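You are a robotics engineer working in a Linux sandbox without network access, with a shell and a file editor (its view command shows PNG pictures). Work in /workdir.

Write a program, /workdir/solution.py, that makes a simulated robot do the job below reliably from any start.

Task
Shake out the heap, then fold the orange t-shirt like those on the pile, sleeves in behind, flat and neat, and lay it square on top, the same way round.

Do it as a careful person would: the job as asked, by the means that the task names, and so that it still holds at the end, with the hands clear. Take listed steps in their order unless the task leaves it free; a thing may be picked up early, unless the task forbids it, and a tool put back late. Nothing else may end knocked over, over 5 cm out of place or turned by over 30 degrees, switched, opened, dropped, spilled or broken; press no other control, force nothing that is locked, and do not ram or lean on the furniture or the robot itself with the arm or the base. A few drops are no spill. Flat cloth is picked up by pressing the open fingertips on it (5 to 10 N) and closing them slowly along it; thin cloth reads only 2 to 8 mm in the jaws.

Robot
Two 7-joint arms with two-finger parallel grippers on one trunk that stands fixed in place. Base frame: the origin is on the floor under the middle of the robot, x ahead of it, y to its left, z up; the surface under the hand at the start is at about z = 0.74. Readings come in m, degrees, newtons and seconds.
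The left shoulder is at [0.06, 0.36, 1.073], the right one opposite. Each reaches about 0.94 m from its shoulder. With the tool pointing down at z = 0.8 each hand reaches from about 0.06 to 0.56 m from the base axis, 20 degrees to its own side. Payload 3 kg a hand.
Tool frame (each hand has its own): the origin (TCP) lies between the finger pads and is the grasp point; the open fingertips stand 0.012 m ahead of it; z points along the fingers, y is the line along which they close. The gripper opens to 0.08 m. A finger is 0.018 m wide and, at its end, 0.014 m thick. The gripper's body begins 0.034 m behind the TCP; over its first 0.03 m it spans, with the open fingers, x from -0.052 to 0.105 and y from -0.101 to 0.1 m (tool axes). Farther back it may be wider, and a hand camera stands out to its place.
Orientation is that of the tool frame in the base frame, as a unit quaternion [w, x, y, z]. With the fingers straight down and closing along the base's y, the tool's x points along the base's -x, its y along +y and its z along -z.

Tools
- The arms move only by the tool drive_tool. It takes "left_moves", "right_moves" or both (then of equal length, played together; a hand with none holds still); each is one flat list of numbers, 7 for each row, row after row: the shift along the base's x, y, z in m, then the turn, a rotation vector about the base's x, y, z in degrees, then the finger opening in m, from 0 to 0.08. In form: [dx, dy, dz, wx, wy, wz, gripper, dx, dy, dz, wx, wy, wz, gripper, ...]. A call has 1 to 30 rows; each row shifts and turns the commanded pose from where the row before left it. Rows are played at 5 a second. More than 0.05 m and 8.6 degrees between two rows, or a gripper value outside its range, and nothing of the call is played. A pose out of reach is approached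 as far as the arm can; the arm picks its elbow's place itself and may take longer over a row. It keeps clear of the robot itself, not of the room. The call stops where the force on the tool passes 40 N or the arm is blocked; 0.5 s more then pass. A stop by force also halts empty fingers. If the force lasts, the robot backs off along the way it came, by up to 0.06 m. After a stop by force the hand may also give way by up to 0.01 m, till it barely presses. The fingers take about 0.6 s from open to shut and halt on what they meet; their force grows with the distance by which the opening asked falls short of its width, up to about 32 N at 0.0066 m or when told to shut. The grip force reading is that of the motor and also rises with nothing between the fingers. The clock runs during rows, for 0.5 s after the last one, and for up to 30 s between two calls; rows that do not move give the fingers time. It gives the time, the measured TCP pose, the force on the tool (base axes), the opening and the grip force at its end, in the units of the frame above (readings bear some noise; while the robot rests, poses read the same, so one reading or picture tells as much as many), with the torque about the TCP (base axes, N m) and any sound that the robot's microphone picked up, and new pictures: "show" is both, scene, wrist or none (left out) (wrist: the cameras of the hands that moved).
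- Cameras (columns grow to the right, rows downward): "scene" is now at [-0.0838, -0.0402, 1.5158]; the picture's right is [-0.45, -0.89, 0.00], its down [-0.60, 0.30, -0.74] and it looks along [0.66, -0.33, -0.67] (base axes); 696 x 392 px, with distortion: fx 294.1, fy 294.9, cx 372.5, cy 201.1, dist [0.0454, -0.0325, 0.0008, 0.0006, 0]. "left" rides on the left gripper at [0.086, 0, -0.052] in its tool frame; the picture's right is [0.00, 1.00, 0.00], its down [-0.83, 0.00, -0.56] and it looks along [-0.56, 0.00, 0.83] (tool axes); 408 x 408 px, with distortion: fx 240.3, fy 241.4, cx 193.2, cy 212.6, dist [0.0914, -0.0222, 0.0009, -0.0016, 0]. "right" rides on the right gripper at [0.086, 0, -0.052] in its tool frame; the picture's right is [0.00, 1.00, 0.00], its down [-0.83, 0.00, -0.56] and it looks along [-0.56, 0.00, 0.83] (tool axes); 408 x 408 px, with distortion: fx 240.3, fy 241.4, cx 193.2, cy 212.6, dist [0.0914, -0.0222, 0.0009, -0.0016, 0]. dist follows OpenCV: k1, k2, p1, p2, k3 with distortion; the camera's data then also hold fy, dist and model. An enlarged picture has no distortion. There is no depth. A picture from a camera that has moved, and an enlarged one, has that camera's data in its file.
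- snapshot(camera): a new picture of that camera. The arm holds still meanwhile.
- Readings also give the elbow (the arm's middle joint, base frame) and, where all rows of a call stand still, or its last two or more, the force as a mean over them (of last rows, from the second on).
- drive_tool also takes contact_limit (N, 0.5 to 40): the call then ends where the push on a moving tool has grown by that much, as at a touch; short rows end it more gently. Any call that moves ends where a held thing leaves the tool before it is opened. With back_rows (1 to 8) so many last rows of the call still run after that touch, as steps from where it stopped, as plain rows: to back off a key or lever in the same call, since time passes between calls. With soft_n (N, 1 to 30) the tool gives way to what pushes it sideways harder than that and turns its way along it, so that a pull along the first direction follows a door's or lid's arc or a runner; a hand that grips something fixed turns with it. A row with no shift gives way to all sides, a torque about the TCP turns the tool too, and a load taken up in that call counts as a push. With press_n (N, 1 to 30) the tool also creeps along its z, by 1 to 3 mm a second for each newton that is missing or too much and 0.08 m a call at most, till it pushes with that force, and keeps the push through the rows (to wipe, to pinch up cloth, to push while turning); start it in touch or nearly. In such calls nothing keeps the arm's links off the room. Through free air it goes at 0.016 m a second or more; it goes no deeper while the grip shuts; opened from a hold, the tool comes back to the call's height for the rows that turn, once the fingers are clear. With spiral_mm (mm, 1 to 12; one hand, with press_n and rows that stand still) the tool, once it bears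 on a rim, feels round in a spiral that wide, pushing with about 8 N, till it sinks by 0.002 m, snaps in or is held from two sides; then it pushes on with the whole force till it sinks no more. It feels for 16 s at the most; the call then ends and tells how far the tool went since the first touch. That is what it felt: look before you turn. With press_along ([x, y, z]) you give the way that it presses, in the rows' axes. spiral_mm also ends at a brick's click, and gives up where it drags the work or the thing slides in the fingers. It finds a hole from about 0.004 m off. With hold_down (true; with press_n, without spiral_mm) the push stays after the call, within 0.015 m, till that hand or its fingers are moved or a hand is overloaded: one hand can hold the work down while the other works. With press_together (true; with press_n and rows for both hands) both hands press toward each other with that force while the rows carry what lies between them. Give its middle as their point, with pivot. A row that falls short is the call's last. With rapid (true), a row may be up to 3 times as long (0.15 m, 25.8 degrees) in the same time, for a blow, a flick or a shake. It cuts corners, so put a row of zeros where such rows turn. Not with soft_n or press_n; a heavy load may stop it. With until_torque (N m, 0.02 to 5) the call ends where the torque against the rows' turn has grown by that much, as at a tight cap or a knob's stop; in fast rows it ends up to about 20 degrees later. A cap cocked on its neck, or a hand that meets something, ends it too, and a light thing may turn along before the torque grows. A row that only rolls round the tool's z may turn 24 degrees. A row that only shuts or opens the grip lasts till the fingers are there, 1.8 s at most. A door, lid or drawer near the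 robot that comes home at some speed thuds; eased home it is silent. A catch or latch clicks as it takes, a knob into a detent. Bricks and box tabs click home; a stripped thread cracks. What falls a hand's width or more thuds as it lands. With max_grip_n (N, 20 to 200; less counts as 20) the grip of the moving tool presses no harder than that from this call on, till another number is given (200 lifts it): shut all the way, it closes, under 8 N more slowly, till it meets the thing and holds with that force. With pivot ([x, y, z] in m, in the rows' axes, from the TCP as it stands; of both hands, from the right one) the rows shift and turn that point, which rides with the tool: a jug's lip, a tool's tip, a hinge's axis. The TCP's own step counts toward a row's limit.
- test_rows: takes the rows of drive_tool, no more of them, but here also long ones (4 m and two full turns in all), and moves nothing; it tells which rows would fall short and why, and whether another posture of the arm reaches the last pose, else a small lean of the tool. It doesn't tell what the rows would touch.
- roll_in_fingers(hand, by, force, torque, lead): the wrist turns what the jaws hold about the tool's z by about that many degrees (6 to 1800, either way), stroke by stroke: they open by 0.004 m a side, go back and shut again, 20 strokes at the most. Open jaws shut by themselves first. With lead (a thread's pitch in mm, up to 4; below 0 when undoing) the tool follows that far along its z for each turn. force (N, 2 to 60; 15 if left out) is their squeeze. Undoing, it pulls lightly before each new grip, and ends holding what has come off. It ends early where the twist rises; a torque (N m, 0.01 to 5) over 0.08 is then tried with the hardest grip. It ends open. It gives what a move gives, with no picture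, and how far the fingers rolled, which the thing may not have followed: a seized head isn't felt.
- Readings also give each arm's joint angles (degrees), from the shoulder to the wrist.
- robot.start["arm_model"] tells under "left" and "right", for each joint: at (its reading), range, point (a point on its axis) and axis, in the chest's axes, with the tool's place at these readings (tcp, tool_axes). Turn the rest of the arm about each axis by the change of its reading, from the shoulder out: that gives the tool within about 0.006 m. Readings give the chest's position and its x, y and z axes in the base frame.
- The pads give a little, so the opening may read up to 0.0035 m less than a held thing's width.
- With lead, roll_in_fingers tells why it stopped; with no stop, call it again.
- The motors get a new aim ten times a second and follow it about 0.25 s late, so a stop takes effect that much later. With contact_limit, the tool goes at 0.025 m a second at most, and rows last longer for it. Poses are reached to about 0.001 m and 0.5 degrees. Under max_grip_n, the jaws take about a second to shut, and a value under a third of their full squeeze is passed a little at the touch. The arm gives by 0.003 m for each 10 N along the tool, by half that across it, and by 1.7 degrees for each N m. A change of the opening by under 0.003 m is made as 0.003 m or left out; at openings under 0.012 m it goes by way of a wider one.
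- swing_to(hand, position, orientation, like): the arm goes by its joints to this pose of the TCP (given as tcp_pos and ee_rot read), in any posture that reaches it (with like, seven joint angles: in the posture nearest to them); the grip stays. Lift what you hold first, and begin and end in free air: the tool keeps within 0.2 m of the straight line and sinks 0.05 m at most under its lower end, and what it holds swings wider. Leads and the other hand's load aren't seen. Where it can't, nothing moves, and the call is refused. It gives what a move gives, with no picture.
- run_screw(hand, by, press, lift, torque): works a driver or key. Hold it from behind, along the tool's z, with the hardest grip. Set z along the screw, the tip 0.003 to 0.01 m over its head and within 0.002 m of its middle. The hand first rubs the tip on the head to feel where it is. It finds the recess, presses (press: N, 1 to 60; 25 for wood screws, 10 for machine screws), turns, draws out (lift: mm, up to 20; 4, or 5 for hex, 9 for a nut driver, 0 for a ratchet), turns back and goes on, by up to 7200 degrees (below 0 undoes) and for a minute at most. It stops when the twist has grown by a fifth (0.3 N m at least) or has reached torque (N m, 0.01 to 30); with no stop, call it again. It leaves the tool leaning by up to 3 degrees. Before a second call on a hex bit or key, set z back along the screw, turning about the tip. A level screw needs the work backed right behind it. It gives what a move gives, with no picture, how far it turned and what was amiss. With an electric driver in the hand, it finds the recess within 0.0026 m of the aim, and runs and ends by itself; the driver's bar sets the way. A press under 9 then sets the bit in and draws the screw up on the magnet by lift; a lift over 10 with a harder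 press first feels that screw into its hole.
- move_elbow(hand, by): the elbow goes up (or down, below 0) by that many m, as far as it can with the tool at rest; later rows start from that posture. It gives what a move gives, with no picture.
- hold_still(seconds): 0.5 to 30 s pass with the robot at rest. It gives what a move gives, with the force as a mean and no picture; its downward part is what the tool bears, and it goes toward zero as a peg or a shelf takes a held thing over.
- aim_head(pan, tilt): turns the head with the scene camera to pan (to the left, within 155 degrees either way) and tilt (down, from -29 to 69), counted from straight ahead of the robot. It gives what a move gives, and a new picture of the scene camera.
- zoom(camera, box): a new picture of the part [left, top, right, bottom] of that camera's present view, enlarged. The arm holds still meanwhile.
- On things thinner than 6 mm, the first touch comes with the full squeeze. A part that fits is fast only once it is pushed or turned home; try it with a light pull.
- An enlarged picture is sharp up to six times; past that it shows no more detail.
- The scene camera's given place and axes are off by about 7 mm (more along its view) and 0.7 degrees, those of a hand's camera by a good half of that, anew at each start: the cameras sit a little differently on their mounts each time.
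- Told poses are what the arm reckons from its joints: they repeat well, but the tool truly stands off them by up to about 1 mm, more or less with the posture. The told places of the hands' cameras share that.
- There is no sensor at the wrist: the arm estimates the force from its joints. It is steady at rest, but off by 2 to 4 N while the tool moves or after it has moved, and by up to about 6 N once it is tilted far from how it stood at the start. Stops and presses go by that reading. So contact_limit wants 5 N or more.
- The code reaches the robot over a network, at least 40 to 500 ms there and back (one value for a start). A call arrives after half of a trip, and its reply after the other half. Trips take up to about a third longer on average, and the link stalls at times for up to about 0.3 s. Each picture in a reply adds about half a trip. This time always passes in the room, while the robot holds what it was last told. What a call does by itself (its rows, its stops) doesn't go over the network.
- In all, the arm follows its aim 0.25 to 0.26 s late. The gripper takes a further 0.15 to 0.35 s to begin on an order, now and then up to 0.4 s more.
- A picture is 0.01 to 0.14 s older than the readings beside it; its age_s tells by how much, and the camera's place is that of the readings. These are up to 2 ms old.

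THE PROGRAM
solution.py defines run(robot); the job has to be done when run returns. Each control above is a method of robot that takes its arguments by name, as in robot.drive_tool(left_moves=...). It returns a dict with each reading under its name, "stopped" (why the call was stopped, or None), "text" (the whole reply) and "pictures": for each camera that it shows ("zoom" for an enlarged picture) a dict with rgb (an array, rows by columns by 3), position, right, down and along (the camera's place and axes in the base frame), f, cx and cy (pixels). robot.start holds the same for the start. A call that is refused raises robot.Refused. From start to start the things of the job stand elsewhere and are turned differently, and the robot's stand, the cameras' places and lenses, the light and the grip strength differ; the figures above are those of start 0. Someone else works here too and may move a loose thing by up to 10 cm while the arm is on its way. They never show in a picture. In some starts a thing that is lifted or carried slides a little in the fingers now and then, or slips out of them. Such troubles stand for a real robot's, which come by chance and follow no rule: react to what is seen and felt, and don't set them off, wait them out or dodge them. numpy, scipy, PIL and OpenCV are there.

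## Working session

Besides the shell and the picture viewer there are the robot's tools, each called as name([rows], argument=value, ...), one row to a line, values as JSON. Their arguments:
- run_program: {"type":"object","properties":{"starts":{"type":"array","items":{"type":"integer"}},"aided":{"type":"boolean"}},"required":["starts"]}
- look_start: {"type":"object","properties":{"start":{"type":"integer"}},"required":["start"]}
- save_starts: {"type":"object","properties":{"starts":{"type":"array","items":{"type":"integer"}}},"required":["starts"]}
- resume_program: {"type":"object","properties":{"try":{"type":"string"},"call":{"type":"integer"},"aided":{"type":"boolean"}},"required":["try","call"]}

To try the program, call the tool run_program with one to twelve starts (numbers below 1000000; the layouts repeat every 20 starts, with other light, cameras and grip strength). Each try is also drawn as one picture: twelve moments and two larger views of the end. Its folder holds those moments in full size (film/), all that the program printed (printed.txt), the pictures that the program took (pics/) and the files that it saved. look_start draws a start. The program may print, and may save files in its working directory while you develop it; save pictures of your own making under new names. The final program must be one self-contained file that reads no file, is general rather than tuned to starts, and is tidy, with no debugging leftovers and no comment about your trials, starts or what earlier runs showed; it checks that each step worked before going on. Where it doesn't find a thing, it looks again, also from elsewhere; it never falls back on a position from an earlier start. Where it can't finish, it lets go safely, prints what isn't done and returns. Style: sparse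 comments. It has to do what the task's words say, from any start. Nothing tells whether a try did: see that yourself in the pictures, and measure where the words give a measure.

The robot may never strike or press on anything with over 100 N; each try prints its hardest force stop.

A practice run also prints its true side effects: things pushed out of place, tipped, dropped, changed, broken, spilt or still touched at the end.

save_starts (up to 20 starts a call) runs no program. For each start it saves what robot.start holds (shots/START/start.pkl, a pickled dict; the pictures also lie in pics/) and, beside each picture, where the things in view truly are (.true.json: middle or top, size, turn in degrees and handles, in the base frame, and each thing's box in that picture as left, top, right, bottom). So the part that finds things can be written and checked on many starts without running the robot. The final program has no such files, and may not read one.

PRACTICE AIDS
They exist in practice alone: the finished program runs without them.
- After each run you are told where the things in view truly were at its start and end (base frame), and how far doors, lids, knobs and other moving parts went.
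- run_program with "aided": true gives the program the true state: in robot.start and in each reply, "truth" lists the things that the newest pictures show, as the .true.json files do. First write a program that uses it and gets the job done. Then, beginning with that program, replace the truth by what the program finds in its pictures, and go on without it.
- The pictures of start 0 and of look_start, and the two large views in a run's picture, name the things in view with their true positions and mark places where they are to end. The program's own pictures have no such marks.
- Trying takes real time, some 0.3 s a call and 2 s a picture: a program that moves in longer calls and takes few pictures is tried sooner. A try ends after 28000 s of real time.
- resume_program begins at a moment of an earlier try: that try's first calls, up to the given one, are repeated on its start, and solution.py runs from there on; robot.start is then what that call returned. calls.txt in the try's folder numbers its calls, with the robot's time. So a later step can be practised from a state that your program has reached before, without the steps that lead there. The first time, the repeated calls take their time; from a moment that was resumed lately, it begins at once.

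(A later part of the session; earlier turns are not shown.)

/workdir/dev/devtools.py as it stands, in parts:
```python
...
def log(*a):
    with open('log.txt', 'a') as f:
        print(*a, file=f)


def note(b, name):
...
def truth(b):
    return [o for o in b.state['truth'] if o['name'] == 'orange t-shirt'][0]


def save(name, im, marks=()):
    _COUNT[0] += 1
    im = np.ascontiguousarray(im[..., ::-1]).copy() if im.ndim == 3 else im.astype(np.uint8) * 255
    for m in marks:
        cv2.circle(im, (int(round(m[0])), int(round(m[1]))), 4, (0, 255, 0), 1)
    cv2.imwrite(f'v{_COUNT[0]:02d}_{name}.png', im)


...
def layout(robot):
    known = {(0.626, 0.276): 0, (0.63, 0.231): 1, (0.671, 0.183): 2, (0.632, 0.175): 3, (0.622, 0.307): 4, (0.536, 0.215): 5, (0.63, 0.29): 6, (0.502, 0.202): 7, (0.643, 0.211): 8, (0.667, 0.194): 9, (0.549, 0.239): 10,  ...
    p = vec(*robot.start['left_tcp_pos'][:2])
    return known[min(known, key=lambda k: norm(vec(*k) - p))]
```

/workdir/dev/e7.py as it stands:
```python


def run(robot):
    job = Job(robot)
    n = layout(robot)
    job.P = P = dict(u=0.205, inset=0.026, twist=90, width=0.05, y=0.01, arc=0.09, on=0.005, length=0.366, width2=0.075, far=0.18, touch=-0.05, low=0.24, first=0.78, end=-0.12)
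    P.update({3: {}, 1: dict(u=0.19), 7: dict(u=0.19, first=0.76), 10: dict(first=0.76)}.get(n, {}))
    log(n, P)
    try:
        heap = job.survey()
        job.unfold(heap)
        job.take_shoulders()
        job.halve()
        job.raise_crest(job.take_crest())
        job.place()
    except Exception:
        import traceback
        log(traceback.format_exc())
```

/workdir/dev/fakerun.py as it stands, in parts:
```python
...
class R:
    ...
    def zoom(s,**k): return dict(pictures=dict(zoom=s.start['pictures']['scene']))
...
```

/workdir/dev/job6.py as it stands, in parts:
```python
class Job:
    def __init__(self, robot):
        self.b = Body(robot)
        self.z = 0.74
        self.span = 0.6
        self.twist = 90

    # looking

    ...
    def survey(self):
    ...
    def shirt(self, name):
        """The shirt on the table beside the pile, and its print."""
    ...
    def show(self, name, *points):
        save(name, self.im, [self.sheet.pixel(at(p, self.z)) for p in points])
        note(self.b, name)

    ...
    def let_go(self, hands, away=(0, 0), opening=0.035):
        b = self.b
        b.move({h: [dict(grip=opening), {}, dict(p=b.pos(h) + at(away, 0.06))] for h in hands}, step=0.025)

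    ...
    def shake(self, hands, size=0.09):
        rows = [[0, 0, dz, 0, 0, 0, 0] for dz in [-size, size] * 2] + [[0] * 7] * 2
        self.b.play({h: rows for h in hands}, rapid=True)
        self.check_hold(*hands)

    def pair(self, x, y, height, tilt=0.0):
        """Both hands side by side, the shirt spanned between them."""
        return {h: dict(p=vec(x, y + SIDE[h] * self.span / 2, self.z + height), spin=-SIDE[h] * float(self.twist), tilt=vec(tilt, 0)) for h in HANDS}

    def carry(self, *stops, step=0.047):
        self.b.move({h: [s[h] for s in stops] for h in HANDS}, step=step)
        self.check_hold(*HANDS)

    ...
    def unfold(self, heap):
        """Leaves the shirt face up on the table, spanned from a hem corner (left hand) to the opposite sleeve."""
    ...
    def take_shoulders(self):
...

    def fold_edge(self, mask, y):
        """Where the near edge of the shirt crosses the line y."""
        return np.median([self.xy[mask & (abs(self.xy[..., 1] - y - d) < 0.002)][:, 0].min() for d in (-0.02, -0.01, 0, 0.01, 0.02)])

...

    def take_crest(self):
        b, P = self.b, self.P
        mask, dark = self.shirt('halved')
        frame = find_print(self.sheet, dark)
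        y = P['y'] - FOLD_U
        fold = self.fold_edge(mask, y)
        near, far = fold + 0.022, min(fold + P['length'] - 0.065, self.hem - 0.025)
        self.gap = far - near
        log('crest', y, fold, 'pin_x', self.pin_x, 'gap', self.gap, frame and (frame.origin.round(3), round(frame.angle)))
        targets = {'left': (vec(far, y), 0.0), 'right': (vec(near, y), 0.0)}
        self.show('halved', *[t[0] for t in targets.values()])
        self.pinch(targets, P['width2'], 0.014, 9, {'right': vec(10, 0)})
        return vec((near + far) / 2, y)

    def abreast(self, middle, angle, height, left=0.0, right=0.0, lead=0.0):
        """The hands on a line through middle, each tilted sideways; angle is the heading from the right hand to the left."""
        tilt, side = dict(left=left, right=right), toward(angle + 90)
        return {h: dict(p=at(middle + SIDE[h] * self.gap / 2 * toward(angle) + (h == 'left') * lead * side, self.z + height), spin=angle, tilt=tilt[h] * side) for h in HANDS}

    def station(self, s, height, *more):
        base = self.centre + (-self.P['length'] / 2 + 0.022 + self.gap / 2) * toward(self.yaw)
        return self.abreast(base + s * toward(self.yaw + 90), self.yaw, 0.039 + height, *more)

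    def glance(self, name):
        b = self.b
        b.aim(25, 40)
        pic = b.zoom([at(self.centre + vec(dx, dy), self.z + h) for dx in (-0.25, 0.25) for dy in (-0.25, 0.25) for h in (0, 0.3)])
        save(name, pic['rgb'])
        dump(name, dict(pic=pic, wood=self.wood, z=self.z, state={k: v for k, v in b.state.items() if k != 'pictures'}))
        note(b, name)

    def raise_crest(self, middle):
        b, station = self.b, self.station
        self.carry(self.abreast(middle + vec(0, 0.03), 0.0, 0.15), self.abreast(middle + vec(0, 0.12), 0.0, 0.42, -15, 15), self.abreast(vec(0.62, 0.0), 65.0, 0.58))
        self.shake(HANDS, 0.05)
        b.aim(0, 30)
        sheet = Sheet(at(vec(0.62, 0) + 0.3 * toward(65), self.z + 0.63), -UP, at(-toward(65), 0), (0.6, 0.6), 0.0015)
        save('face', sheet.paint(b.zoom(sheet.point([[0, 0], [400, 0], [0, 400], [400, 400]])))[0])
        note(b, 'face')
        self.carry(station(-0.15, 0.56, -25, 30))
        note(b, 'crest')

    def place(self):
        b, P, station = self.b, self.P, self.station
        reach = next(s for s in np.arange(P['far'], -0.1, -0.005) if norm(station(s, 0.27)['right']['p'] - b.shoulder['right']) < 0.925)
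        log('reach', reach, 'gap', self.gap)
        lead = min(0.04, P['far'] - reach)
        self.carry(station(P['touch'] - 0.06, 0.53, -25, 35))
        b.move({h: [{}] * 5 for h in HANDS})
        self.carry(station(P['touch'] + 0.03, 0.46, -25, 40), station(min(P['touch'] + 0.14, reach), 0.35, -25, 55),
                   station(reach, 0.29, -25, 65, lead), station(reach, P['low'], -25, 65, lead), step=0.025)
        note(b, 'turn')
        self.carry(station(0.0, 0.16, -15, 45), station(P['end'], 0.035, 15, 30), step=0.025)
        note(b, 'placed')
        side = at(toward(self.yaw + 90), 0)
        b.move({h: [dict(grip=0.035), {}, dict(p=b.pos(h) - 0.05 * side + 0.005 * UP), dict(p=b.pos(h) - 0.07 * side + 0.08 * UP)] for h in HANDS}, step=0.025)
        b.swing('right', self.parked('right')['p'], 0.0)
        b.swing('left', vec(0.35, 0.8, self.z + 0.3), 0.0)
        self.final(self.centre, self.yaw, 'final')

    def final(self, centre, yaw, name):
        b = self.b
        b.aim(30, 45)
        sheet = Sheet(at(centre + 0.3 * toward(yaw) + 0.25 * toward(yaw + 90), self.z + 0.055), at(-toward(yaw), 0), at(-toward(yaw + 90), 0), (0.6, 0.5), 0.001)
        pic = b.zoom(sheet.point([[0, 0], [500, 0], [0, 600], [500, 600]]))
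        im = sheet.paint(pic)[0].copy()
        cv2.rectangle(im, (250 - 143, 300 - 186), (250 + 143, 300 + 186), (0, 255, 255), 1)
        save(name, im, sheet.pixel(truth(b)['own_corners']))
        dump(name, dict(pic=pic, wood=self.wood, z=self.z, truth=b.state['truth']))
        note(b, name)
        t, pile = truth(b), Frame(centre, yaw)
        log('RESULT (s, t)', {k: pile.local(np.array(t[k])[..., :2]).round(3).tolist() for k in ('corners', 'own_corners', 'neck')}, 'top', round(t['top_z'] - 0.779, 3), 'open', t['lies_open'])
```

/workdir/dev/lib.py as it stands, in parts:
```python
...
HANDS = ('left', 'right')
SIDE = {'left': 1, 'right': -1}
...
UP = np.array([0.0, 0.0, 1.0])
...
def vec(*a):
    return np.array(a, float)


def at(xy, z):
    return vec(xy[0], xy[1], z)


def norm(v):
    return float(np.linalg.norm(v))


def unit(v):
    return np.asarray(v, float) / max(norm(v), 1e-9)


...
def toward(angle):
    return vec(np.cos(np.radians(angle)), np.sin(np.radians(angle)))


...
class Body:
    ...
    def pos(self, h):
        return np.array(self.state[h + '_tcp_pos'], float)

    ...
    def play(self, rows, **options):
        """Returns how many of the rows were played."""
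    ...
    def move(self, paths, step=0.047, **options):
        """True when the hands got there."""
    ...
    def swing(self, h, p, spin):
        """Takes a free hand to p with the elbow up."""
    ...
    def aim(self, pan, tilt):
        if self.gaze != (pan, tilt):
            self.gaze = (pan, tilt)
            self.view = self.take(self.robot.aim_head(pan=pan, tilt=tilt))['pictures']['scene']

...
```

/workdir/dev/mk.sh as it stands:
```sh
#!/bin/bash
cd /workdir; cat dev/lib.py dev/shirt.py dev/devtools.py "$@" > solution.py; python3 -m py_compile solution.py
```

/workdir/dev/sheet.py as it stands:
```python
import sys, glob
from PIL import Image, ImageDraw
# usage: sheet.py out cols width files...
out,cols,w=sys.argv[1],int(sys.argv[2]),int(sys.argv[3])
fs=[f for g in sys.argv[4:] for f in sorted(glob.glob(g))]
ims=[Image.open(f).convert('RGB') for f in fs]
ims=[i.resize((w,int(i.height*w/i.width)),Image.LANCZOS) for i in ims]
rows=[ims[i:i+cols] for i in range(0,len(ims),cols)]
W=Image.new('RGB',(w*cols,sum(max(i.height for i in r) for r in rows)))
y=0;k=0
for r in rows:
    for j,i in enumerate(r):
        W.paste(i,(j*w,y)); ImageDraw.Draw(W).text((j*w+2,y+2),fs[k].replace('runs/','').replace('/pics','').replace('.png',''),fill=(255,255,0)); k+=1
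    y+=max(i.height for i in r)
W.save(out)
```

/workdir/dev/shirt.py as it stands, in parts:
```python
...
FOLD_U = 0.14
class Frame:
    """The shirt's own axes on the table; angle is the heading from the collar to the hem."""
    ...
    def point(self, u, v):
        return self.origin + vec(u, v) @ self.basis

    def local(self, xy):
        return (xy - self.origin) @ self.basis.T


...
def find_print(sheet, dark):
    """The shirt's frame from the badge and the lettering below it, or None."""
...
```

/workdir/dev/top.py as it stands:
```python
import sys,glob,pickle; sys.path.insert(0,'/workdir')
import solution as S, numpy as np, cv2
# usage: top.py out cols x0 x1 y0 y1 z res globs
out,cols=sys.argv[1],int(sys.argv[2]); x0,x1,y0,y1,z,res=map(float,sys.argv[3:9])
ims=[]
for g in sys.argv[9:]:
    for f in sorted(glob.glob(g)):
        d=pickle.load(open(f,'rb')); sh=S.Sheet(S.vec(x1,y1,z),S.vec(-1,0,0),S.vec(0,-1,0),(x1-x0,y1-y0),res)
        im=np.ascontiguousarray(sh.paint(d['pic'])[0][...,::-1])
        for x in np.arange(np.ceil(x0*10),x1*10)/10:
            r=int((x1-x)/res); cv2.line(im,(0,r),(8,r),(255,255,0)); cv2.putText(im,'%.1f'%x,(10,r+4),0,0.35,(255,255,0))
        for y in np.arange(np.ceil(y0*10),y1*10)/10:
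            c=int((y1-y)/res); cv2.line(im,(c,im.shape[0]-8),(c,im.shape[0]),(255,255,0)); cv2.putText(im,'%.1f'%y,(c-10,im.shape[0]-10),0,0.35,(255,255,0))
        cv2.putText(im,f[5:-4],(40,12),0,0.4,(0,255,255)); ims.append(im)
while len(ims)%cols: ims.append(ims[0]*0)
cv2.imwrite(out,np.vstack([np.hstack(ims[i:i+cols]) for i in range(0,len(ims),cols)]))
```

View /tmp/a.png

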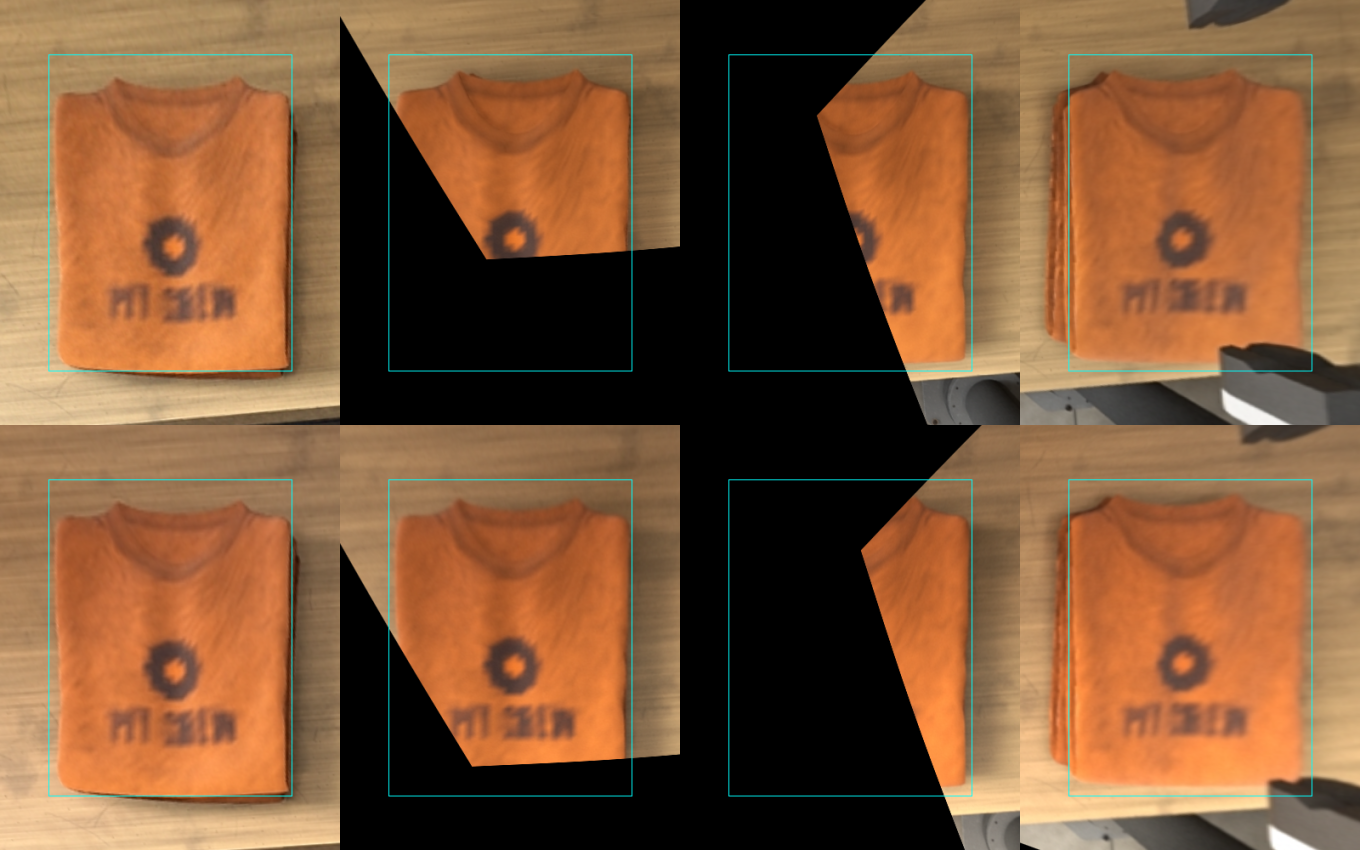

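```bash
cd /workdir && python3 - <<'E'
s=open('dev/job6.py').read()
i=s.index("    def pair("); j=s.index("    def carry(")
s=s[:i]+'''    def pair(self, x, y, height, tilt=0.0, way=UP):
        """Both hands side by side, the shirt spanned between them; way is the cloth's direction toward the hands."""
        return {h: dict(p=vec(x, y + SIDE[h] * self.span / 2, self.z + height) - (h == 'right') * self.deeper * way,
                        spin=-SIDE[h] * float(self.twist), tilt=vec(tilt, 0)) for h in HANDS}

'''+s[j:]
s=s.replace("        self.twist = 90\n","        self.twist = 90\n        self.deeper = 0.0\n",1)
i=s.index("    def fold_edge("); j=s.index("    def take_crest(")
s=s[:i]+'''    def edge_at(self, mask, y, end):
        """Where the near (end = np.min) or far (np.max) edge of the shirt crosses the line y."""
        return np.median([end(self.xy[mask & (abs(self.xy[..., 1] - y - d) < 0.002)][:, 0]) for d in (-0.02, -0.01, 0, 0.01, 0.02)])

    def halve(self):
        b, P = self.b, self.P
        self.span = 2 * P['u'] + P['wider']
        self.twist = P['twist']
        self.y = y = np.clip(self.pile_y - 0.235, -0.035, 0.01)
        first, drop, ahead = P['first'], 0.69 - self.pin_v, vec(1, 0, 0)
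        self.carry({h: dict(p=at(b.pos(h), self.z + 0.2)) for h in HANDS}, self.pair(0.58, y, drop + 0.13))
        self.shake(HANDS)
        for attempt in range(3):
            self.carry(self.pair(first - 0.1, y, drop + 0.08), self.pair(first, y, drop + 0.07))
            b.aim(0, 28)
            save('hang', b.zoom([vec(first, y + s, self.z + h) for s in (-0.35, 0.35) for h in (0, 0.78)])['rgb'])
            note(b, 'hang')
            self.carry(self.pair(first - 0.19, y, drop - 0.04), self.pair(0.34, y, 0.29), step=0.03)
            mask, dark = self.shirt('hem')
            self.hem = self.edge_at(mask, y - FOLD_U, np.max)
            skew = self.edge_at(mask, y + 0.1, np.max) - self.hem
            self.show('hem', vec(self.hem, y - FOLD_U))
            log('hem', round(self.hem, 3), 'skew', round(skew, 3), 'deeper', round(self.deeper, 3))
            if abs(skew) < 0.014 or attempt == 2:
                break
            self.carry(self.pair(0.55, y, drop))
            self.deeper += skew * self.span / 0.24 * 0.8
        high = P['arc']
        fold = self.hem - 0.683 + P['length']
        end = fold + np.sqrt((P['length'] - self.pin_v - 0.018) ** 2 - (high - 0.027) ** 2) - 0.01
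        self.carry(self.pair(end - 0.1, y, 0.2, way=unit(UP + ahead)), self.pair(end, y, high, way=ahead), step=0.03)
        for _ in range(3):
            mask, dark = self.shirt('halving')
            frame = find_print(self.sheet, dark)
            fold = self.edge_at(mask, y - FOLD_U, np.min)
            length = 0.683 - self.hem + fold
            log('fold', round(fold, 3), 'end', round(end, 3), 'by pins', round(self.pin_v + self.deeper + 0.018 + np.hypot(end - self.deeper - fold, high - 0.027), 3), 'by hem', round(length, 3))
            if length > P['length'] - 0.005:
                break
            end += min(0.04, 1.8 * (P['length'] - length))
            self.carry(self.pair(end, y, high, way=ahead), step=0.02)
        for k, variant in enumerate(P['variants']):
            if k:
                self.carry(self.pair(end - 0.04, y, 0.17, way=ahead))
                self.carry(self.pair(end, y, high, way=ahead), {h: {} for h in HANDS}, {h: {} for h in HANDS}, step=0.02)
            if variant == 'down':
                self.carry(self.pair(end, y, 0.03, way=ahead), self.pair(end + 0.02, y, 0.028, way=ahead), step=0.02)
            elif variant == 'back':
                self.carry(self.pair(end, y, 0.085, way=ahead), self.pair(end - 0.035, y, 0.028, way=ahead), self.pair(end + 0.02, y, 0.028, way=ahead), step=0.02)
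            elif variant == 'fast':
                b.play({h: [[0.01, 0, 0.03 - high, 0, 0, 0, 0], [0] * 7] for h in HANDS}, rapid=True)
                self.carry(self.pair(end + 0.02, y, 0.028, way=ahead), step=0.02)
            elif variant == 'tilt':
                self.carry(self.pair(end, y, high, 35, way=ahead), self.pair(end, y, 0.055, 30, way=ahead), self.pair(end + 0.02, y, 0.03, 0, way=ahead), step=0.02)
            self.shirt('land_' + variant)
            note(b, 'land ' + variant)
        self.let_go(HANDS, (0.02, 0))
        b.swing('left', vec(0.5, 0.55, self.z + 0.25), 0.0)
        b.swing('right', vec(0.4, -0.5, self.z + 0.14), 0.0)

'''+s[j:]
s=s.replace("""        y = P['y'] - FOLD_U
        fold = self.fold_edge(mask, y)
        near, far = fold + 0.022, min(fold + P['length'] - 0.065, self.hem - 0.025)""","""        y = self.y - FOLD_U
        fold = self.edge_at(mask, y, np.min)
        near, far = fold + 0.022, min(fold + P['length'] - 0.06, self.hem - 0.02)""")
s=s.replace("'pin_x', self.pin_x, ","")
i=s.index("    def station("); j=s.index("    def glance(")
s=s[:i]+'''    def station(self, s, height, *more, t=0.0):
        base = self.centre + (-0.182 + 0.022 + self.gap / 2 + t) * toward(self.yaw)
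        return self.abreast(base + s * toward(self.yaw + 90), self.yaw, 0.039 + height, *more)

'''+s[j:]
s=s.replace("""        self.shake(HANDS, 0.05)
        b.aim(0, 30)""","""        self.gap += self.P['stretch']
        self.carry(self.abreast(vec(0.62, 0.0), 65.0, 0.58))
        self.shake(HANDS, 0.07)
        b.aim(0, 30)""")
i=s.index("        self.carry(station(P['touch'] - 0.06"); j=s.index("        note(b, 'turn')")
s=s[:i]+'''        self.carry(station(P['touch'] - 0.06, 0.53, -25, 35, t=P['t1']))
        b.move({h: [{}] * 5 for h in HANDS})
        self.carry(station(P['touch'] + 0.03, 0.46, -25, 40, t=P['t1']), station(min(P['touch'] + 0.14, reach), 0.35, -25, 55, t=P['t2']),
                   station(reach, 0.29, -25, 65, lead, t=P['t2']), station(reach, P['low'], -25, 65, lead, t=P['t2']), step=0.025)
'''+s[j:]
s=s.replace("station(0.0, 0.16, -15, 45)","station(0.0, 0.16, -15, 45, t=P['t2'] / 2)")
s=s.replace("norm(station(s, 0.27)['right']","norm(station(s, 0.27, t=P['t2'])['right']")
s=s.replace("""        self.final(self.centre, self.yaw, 'final')
""","""        self.final(self.centre, self.yaw, 'final')
        pile = Frame(self.centre, self.yaw)
        corners = pile.local(np.array(truth(b)['corners'])[:, :2])
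        edge = corners[np.argmax(corners.sum(1))][1]
        ahead = at(toward(self.yaw), 0)
        for s in (0.095, -0.1):
            p = at(pile.point(s, edge - 0.015), self.z + 0.039)
            b.move({'left': [dict(p=p + 0.1 * UP, spin=self.yaw, tilt=np.zeros(2), grip=0.02), dict(p=p + 0.035 * UP)]})
            b.play({'left': [[0] * 6 + [0.02]] * 2 + [[*ahead * 0.006, 0, 0, 0, 0.02]] * 5}, press_n=P['wipe'])
            note(b, 'wiped')
            b.move({'left': [dict(p=b.pos('left') + 0.08 * UP)]})
        b.swing('left', vec(0.35, 0.8, self.z + 0.3), 0.0)
        self.final(self.centre, self.yaw, 'wiped')
""")
open('dev/job6.py','w').write(s)
open('dev/e7.py','w').write('''

PARAMS = dict(u=0.195, inset=0.019, twist=90, width=0.036, wider=0.0, first=0.785, arc=0.125, length=0.372, variants=['tilt', 'fast', 'back', 'down'],
              width2=0.075, stretch=0.012, far=0.18, touch=-0.05, low=0.24, end=-0.12, t1=0.04, t2=0.02, wipe=4)


def run(robot):
    job = Job(robot)
    n = layout(robot)
    job.P = P = dict(PARAMS)
    P.update({3: {}, 1: dict(wider=0.012, variants=['down', 'tilt', 'fast', 'back'], stretch=0.02), 7: dict(variants=['back', 'down', 'tilt', 'fast'], wipe=6),
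              10: dict(wider=0.012, variants=['fast', 'back', 'down', 'tilt'], stretch=0.02, wipe=6)}.get(n, {}))
    log(n, P)
    try:
        heap = job.survey()
        job.unfold(heap)
        job.take_shoulders()
        job.halve()
        job.raise_crest(job.take_crest())
        job.place()
    except Exception:
        import traceback
        log(traceback.format_exc())
''')
s=open('dev/fakerun.py').read()
import re
s=re.sub(r"j\.P=dict\(.*\)\n","j.P=S.PARAMS\n",s)
open('dev/fakerun.py','w').write(s)
E
dev/mk.sh dev/job6.py dev/e7.py && python3 dev/fakerun.py && grep -v joints /tmp/fr/log.txt | grep -v truth | tail -24 | cut -c1-130
```

```text
(-1, np.float64(-1.0))
167.4
[72.6] hem: l [0.34, 0.16, 1.03] o=0.003 r [0.34, -0.23, 0.983] o=0.003
hem 0.764 skew 0.036 deeper 0.047
[77.2] hang: l [0.785, 0.16, 1.424] o=0.003 r [0.785, -0.23, 1.331] o=0.003
[82.0] hem: l [0.34, 0.16, 1.03] o=0.003 r [0.34, -0.23, 0.936] o=0.003
hem 0.764 skew 0.036 deeper 0.094
fold 0.456 end 0.704 by pins 0.37 by hem 0.375
[88.8] land tilt: l [0.724, 0.16, 0.77] o=0.003 r [0.63, -0.23, 0.77] o=0.003
[93.8] land fast: l [0.724, 0.16, 0.768] o=0.003 r [0.63, -0.23, 0.768] o=0.003
[99.4] land back: l [0.724, 0.16, 0.768] o=0.003 r [0.63, -0.23, 0.768] o=0.003
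[104.4] land down: l [0.724, 0.16, 0.768] o=0.003 r [0.63, -0.23, 0.768] o=0.003
crest -0.175 0.45600000000000007 gap 0.2659999999999999 (array([0.771, 0.038]), 175)
[114.0] halved: l [0.5, 0.55, 0.99] o=0.035 r [0.4, -0.5, 0.88] o=0.035
[121.0] pinched: l [0.744, -0.175, 0.766] o=0.003 r [0.478, -0.175, 0.766] o=0.003
[128.8] face: l [0.679, 0.126, 1.32] o=0.003 r [0.561, -0.126, 1.32] o=0.003
[131.2] crest: l [0.727, 0.258, 1.339] o=0.003 r [0.451, 0.229, 1.339] o=0.003
reach 0.09999999999999992 gap 0.2779999999999999
[138.2] turn: l [0.717, 0.549, 1.019] o=0.003 r [0.444, 0.48, 1.019] o=0.003
[141.6] placed: l [0.724, 0.288, 0.814] o=0.003 r [0.447, 0.259, 0.814] o=0.003
[151.8] final: l [0.35, 0.8, 1.04] o=0.035 r [0.45, -0.58, 1.07] o=0.035
RESULT (s, t) {'corners': [[-0.331, -0.632], [-0.331, -0.632], [-0.331, -0.632], [-0.331, -0.632]], 'own_corners': [[-0.331, -0.63
[157.4] wiped: l [-0.03, 0.425, 0.814] o=0.02 r [0.45, -0.58, 1.07] o=0.035
[162.4] wiped: l [-0.009, 0.231, 0.814] o=0.02 r [0.45, -0.58, 1.07] o=0.035
[167.4] wiped: l [0.35, 0.8, 1.04] o=0.02 r [0.45, -0.58, 1.07] o=0.035
RESULT (s, t) {'corners': [[-0.331, -0.632], [-0.331, -0.632], [-0.331, -0.632], [-0.331, -0.632]], 'own_corners': [[-0.331, -0.63
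```

```bash
cd /workdir && sed -i 's/self.pair(end, y, 0.055, 30, way=ahead)/self.pair(end, y, 0.068, 30, way=ahead)/' dev/job6.py && dev/mk.sh dev/job6.py dev/e7.py
```

```text
(no output)
```

run_program(starts=[3,1,7,10], aided=true)

```text
start 3: the program ran to its end; ended at 206 s after 107 calls; force stops 0; side effects: none; picture: runs/016_start3/film.png
truly, at the start (base frame, m): orange t-shirt middle [0.632, -0.167, 0.784], its own corners (two of the hem, then the upper outer ends) [[0.538, -0.175, 0.743], [0.642, -0.149, 0.742], [0.551, -0.292, 0.752], [0.563, -0.108, 0.741]], the middle of its top edge [0.741, -0.199, 0.744], 12% lying open; folded orange t-shirt middle [0.57, 0.335, 0.769], turned -95.0 degrees; folded orange t-shirt middle [0.586, 0.332, 0.749], turned -98.0 degrees
truly, at the end (base frame, m): orange t-shirt middle [0.51, 0.361, 0.796], its own corners (two of the hem, then the upper outer ends) [[0.486, 0.288, 0.781], [0.454, 0.435, 0.807], [0.583, 0.371, 0.786], [0.629, 0.29, 0.786]], the middle of its top edge [0.708, 0.312, 0.781], 29% lying open

start 1: the program ran to its end; ended at 252 s after 107 calls; force stops 0; side effects: none; picture: runs/016_start1/film.png
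truly, at the start (base frame, m): orange t-shirt middle [0.632, -0.167, 0.784], its own corners (two of the hem, then the upper outer ends) [[0.538, -0.175, 0.743], [0.642, -0.149, 0.742], [0.551, -0.292, 0.752], [0.563, -0.108, 0.741]], the middle of its top edge [0.741, -0.199, 0.744], 12% lying open; folded orange t-shirt middle [0.594, 0.365, 0.769], turned -101.0 degrees; folded orange t-shirt middle [0.61, 0.368, 0.749], turned -104.0 degrees
truly, at the end (base frame, m): orange t-shirt middle [0.541, 0.395, 0.796], its own corners (two of the hem, then the upper outer ends) [[0.497, 0.321, 0.781], [0.552, 0.456, 0.788], [0.618, 0.382, 0.791], [0.662, 0.309, 0.783]], the middle of its top edge [0.733, 0.328, 0.781], 29% lying open

start 7: the program ran to its end; ended at 226 s after 98 calls; force stops 0; side effects: none; picture: runs/016_start7/film.png
truly, at the start (base frame, m): orange t-shirt middle [0.648, -0.213, 0.784], its own corners (two of the hem, then the upper outer ends) [[0.742, -0.205, 0.743], [0.638, -0.231, 0.742], [0.729, -0.088, 0.752], [0.717, -0.272, 0.741]], the middle of its top edge [0.539, -0.181, 0.744], 12% lying open; folded orange t-shirt middle [0.588, 0.334, 0.769], turned -86.0 degrees; folded orange t-shirt middle [0.603, 0.343, 0.749], turned -89.0 degrees
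truly, at the end (base frame, m): orange t-shirt middle [0.555, 0.341, 0.793], its own corners (two of the hem, then the upper outer ends) [[0.64, 0.352, 0.785], [0.673, 0.315, 0.784], [0.634, 0.374, 0.793], [0.633, 0.302, 0.78]], the middle of its top edge [0.752, 0.333, 0.781], 31% lying open

start 10: the program ran to its end; ended at 201 s after 98 calls; force stops 0; side effects: none; picture: runs/016_start10/film.png
truly, at the start (base frame, m): orange t-shirt middle [0.649, -0.212, 0.784], its own corners (two of the hem, then the upper outer ends) [[0.742, -0.205, 0.743], [0.638, -0.231, 0.742], [0.729, -0.087, 0.752], [0.717, -0.272, 0.741]], the middle of its top edge [0.539, -0.181, 0.744], 12% lying open; folded orange t-shirt middle [0.583, 0.382, 0.769], turned -94.0 degrees; folded orange t-shirt middle [0.6, 0.38, 0.749], turned -97.0 degrees
truly, at the end (base frame, m): orange t-shirt middle [0.562, 0.386, 0.792], its own corners (two of the hem, then the upper outer ends) [[0.662, 0.382, 0.791], [0.696, 0.296, 0.791], [0.618, 0.387, 0.803], [0.627, 0.343, 0.787]], the middle of its top edge [0.742, 0.358, 0.781], 30% lying open
```

```bash
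cd /workdir; for s in 3 1 7 10; do echo == $s; grep -v joints runs/016_start$s/log.txt | grep -v '  truth' | awk '/hang/{f=1} f' | grep -v "^{" | grep -E "^(hem|fold|crest|reach|RESULT|  st|  sh|Trace|.*Error|.*Retry)|pinched|wiped" | cut -c1-250 ; done; python3 dev/top.py /tmp/a.png 5 0.32 0.8 -0.33 0.28 0.745 0.002 'runs/016_start1/d*_land*.pkl' 'runs/016_start1/d*_halved.pkl' 'runs/016_start10/d*_land*.pkl' 'runs/016_start10/d*_halved.pkl' 'runs/016_start3/d*_land*.pkl' 'runs/016_start3/d*_halved.pkl' 'runs/016_start7/d*_land*.pkl' 'runs/016_start7/d*_halved.pkl';  python3 dev/sheet.py /tmp/b.png 4 330 'runs/016_*/v*_face.png' 'runs/016_*/v*_final.png' 'runs/016_*/v*_wiped.png'
```

```text
== 3
hem 0.704 skew 0.016 deeper 0.0
hem 0.744 skew 0.004 deeper 0.021
fold 0.424 end 0.684 by pins 0.373 by hem 0.363
fold 0.432 end 0.7 by pins 0.38 by hem 0.371
crest -0.17500000000000002 0.44000000000000006 gap 0.262 (array([ 0.814, -0.045]), 175)
[156.3] pinched: l [0.727, -0.178, 0.762] o=0.0031 r [0.465, -0.175, 0.758] o=0.0073
reach 0.13499999999999995 gap 0.274
RESULT (s, t) {'corners': [[-0.136, -0.172], [-0.124, 0.128], [0.145, 0.146], [0.135, -0.228]], 'own_corners': [[-0.054, -0.08], [0.09, -0.124], [0.037, 0.01], [-0.04, 0.063]], 'neck': [-0.011, 0.138]} top 0.064 open 0.29
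[196.3] wiped: l [0.738, 0.416, 0.805] o=0.02 r [0.45, -0.58, 1.07] o=0.0346
[202.2] wiped: l [0.722, 0.221, 0.805] o=0.02 r [0.45, -0.58, 1.07] o=0.0346
[205.6] wiped: l [0.349, 0.8, 1.04] o=0.02 r [0.45, -0.58, 1.07] o=0.0346
RESULT (s, t) {'corners': [[-0.136, -0.172], [-0.127, 0.13], [0.147, 0.148], [0.135, -0.228]], 'own_corners': [[-0.054, -0.08], [0.09, -0.124], [0.037, 0.01], [-0.04, 0.063]], 'neck': [-0.011, 0.139]} top 0.064 open 0.29
== 1
hem 0.704 skew 0.022 deeper 0.0
hem 0.754 skew -0.006 deeper 0.029
fold 0.434 end 0.694 by pins 0.373 by hem 0.363
fold 0.446 end 0.71 by pins 0.377 by hem 0.375
crest -0.16900000000000004 0.45200000000000007 gap 0.2599999999999999 (array([ 0.828, -0.046]), 173)
[190.7] pinched: l [0.739, -0.174, 0.761] o=0.0028 r [0.476, -0.169, 0.758] o=0.0086
reach 0.0749999999999999 gap 0.2799999999999999
RESULT (s, t) {'corners': [[-0.136, -0.184], [-0.118, 0.139], [0.133, 0.133], [0.138, -0.222]], 'own_corners': [[-0.062, -0.087], [0.081, -0.059], [0.021, 0.02], [-0.042, 0.077]], 'neck': [-0.01, 0.144]} top 0.06 open 0.29
[240.3] wiped: l [0.757, 0.431, 0.805] o=0.0196 r [0.45, -0.58, 1.07] o=0.0352
[246.8] wiped: l [0.72, 0.239, 0.806] o=0.0196 r [0.45, -0.58, 1.07] o=0.0352
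[251.5] wiped: l [0.351, 0.8, 1.039] o=0.0196 r [0.45, -0.58, 1.07] o=0.0352
RESULT (s, t) {'corners': [[-0.136, -0.184], [-0.12, 0.138], [0.133, 0.133], [0.138, -0.222]], 'own_corners': [[-0.062, -0.087], [0.081, -0.059], [0.021, 0.02], [-0.042, 0.077]], 'neck': [-0.01, 0.144]} top 0.06 open 0.29
== 7
hem 0.71 skew 0.002 deeper 0.0
fold 0.4 end 0.65 by pins 0.362 by hem 0.373
crest -0.17500000000000002 0.41000000000000003 gap 0.258 (array([ 0.777, -0.033]), 179)
  stopped: stopped in row 6 (right hand): the held thing left the tool; the commanded pose is now the
[170.8] pinched: l [0.693, -0.177, 0.76] o=0.0069 r [0.434, -0.174, 0.758] o=0.0076
reach 0.15999999999999998 gap 0.27
RESULT (s, t) {'corners': [[0.148, -0.177], [-0.14, -0.177], [-0.14, 0.135], [0.146, 0.148]], 'own_corners': [[0.014, 0.053], [-0.025, 0.083], [0.037, 0.049], [-0.035, 0.043]], 'neck': [-0.012, 0.164]} top 0.051 open 0.31
[215.3] wiped: l [0.742, 0.439, 0.806] o=0.0204 r [0.451, -0.579, 1.069] o=0.0349
[221.4] wiped: l [0.756, 0.246, 0.807] o=0.0204 r [0.451, -0.579, 1.069] o=0.0349
[225.3] wiped: l [0.349, 0.8, 1.039] o=0.0204 r [0.451, -0.579, 1.069] o=0.0349
RESULT (s, t) {'corners': [[0.148, -0.177], [-0.14, -0.177], [-0.142, 0.136], [0.146, 0.148]], 'own_corners': [[0.014, 0.053], [-0.025, 0.083], [0.037, 0.049], [-0.035, 0.043]], 'neck': [-0.012, 0.164]} top 0.051 open 0.31
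== 10
hem 0.71 skew 0.004 deeper 0.0
fold 0.402 end 0.65 by pins 0.36 by hem 0.375
crest -0.13700000000000007 0.41000000000000003 gap 0.258 (array([0.774, 0.   ]), 175)
[151.9] pinched: l [0.693, -0.139, 0.758] o=0.0081 r [0.435, -0.137, 0.758] o=0.0076
reach 0.08499999999999991 gap 0.278
RESULT (s, t) {'corners': [[-0.139, -0.176], [-0.144, 0.147], [0.137, 0.152], [0.134, -0.182]], 'own_corners': [[0.006, 0.079], [-0.078, 0.12], [0.007, 0.034], [-0.036, 0.047]], 'neck': [-0.012, 0.158]} top 0.045 open 0.3
[191.4] wiped: l [0.755, 0.465, 0.805] o=0.0202 r [0.45, -0.58, 1.069] o=0.035
[196.5] wiped: l [0.743, 0.271, 0.804] o=0.0202 r [0.45, -0.58, 1.07] o=0.035
[200.7] wiped: l [0.351, 0.8, 1.04] o=0.0202 r [0.45, -0.58, 1.07] o=0.035
RESULT (s, t) {'corners': [[-0.139, -0.176], [-0.146, 0.148], [0.137, 0.154], [0.134, -0.181]], 'own_corners': [[0.006, 0.079], [-0.078, 0.119], [0.007, 0.035], [-0.036, 0.047]], 'neck': [-0.013, 0.16]} top 0.045 open 0.3
```

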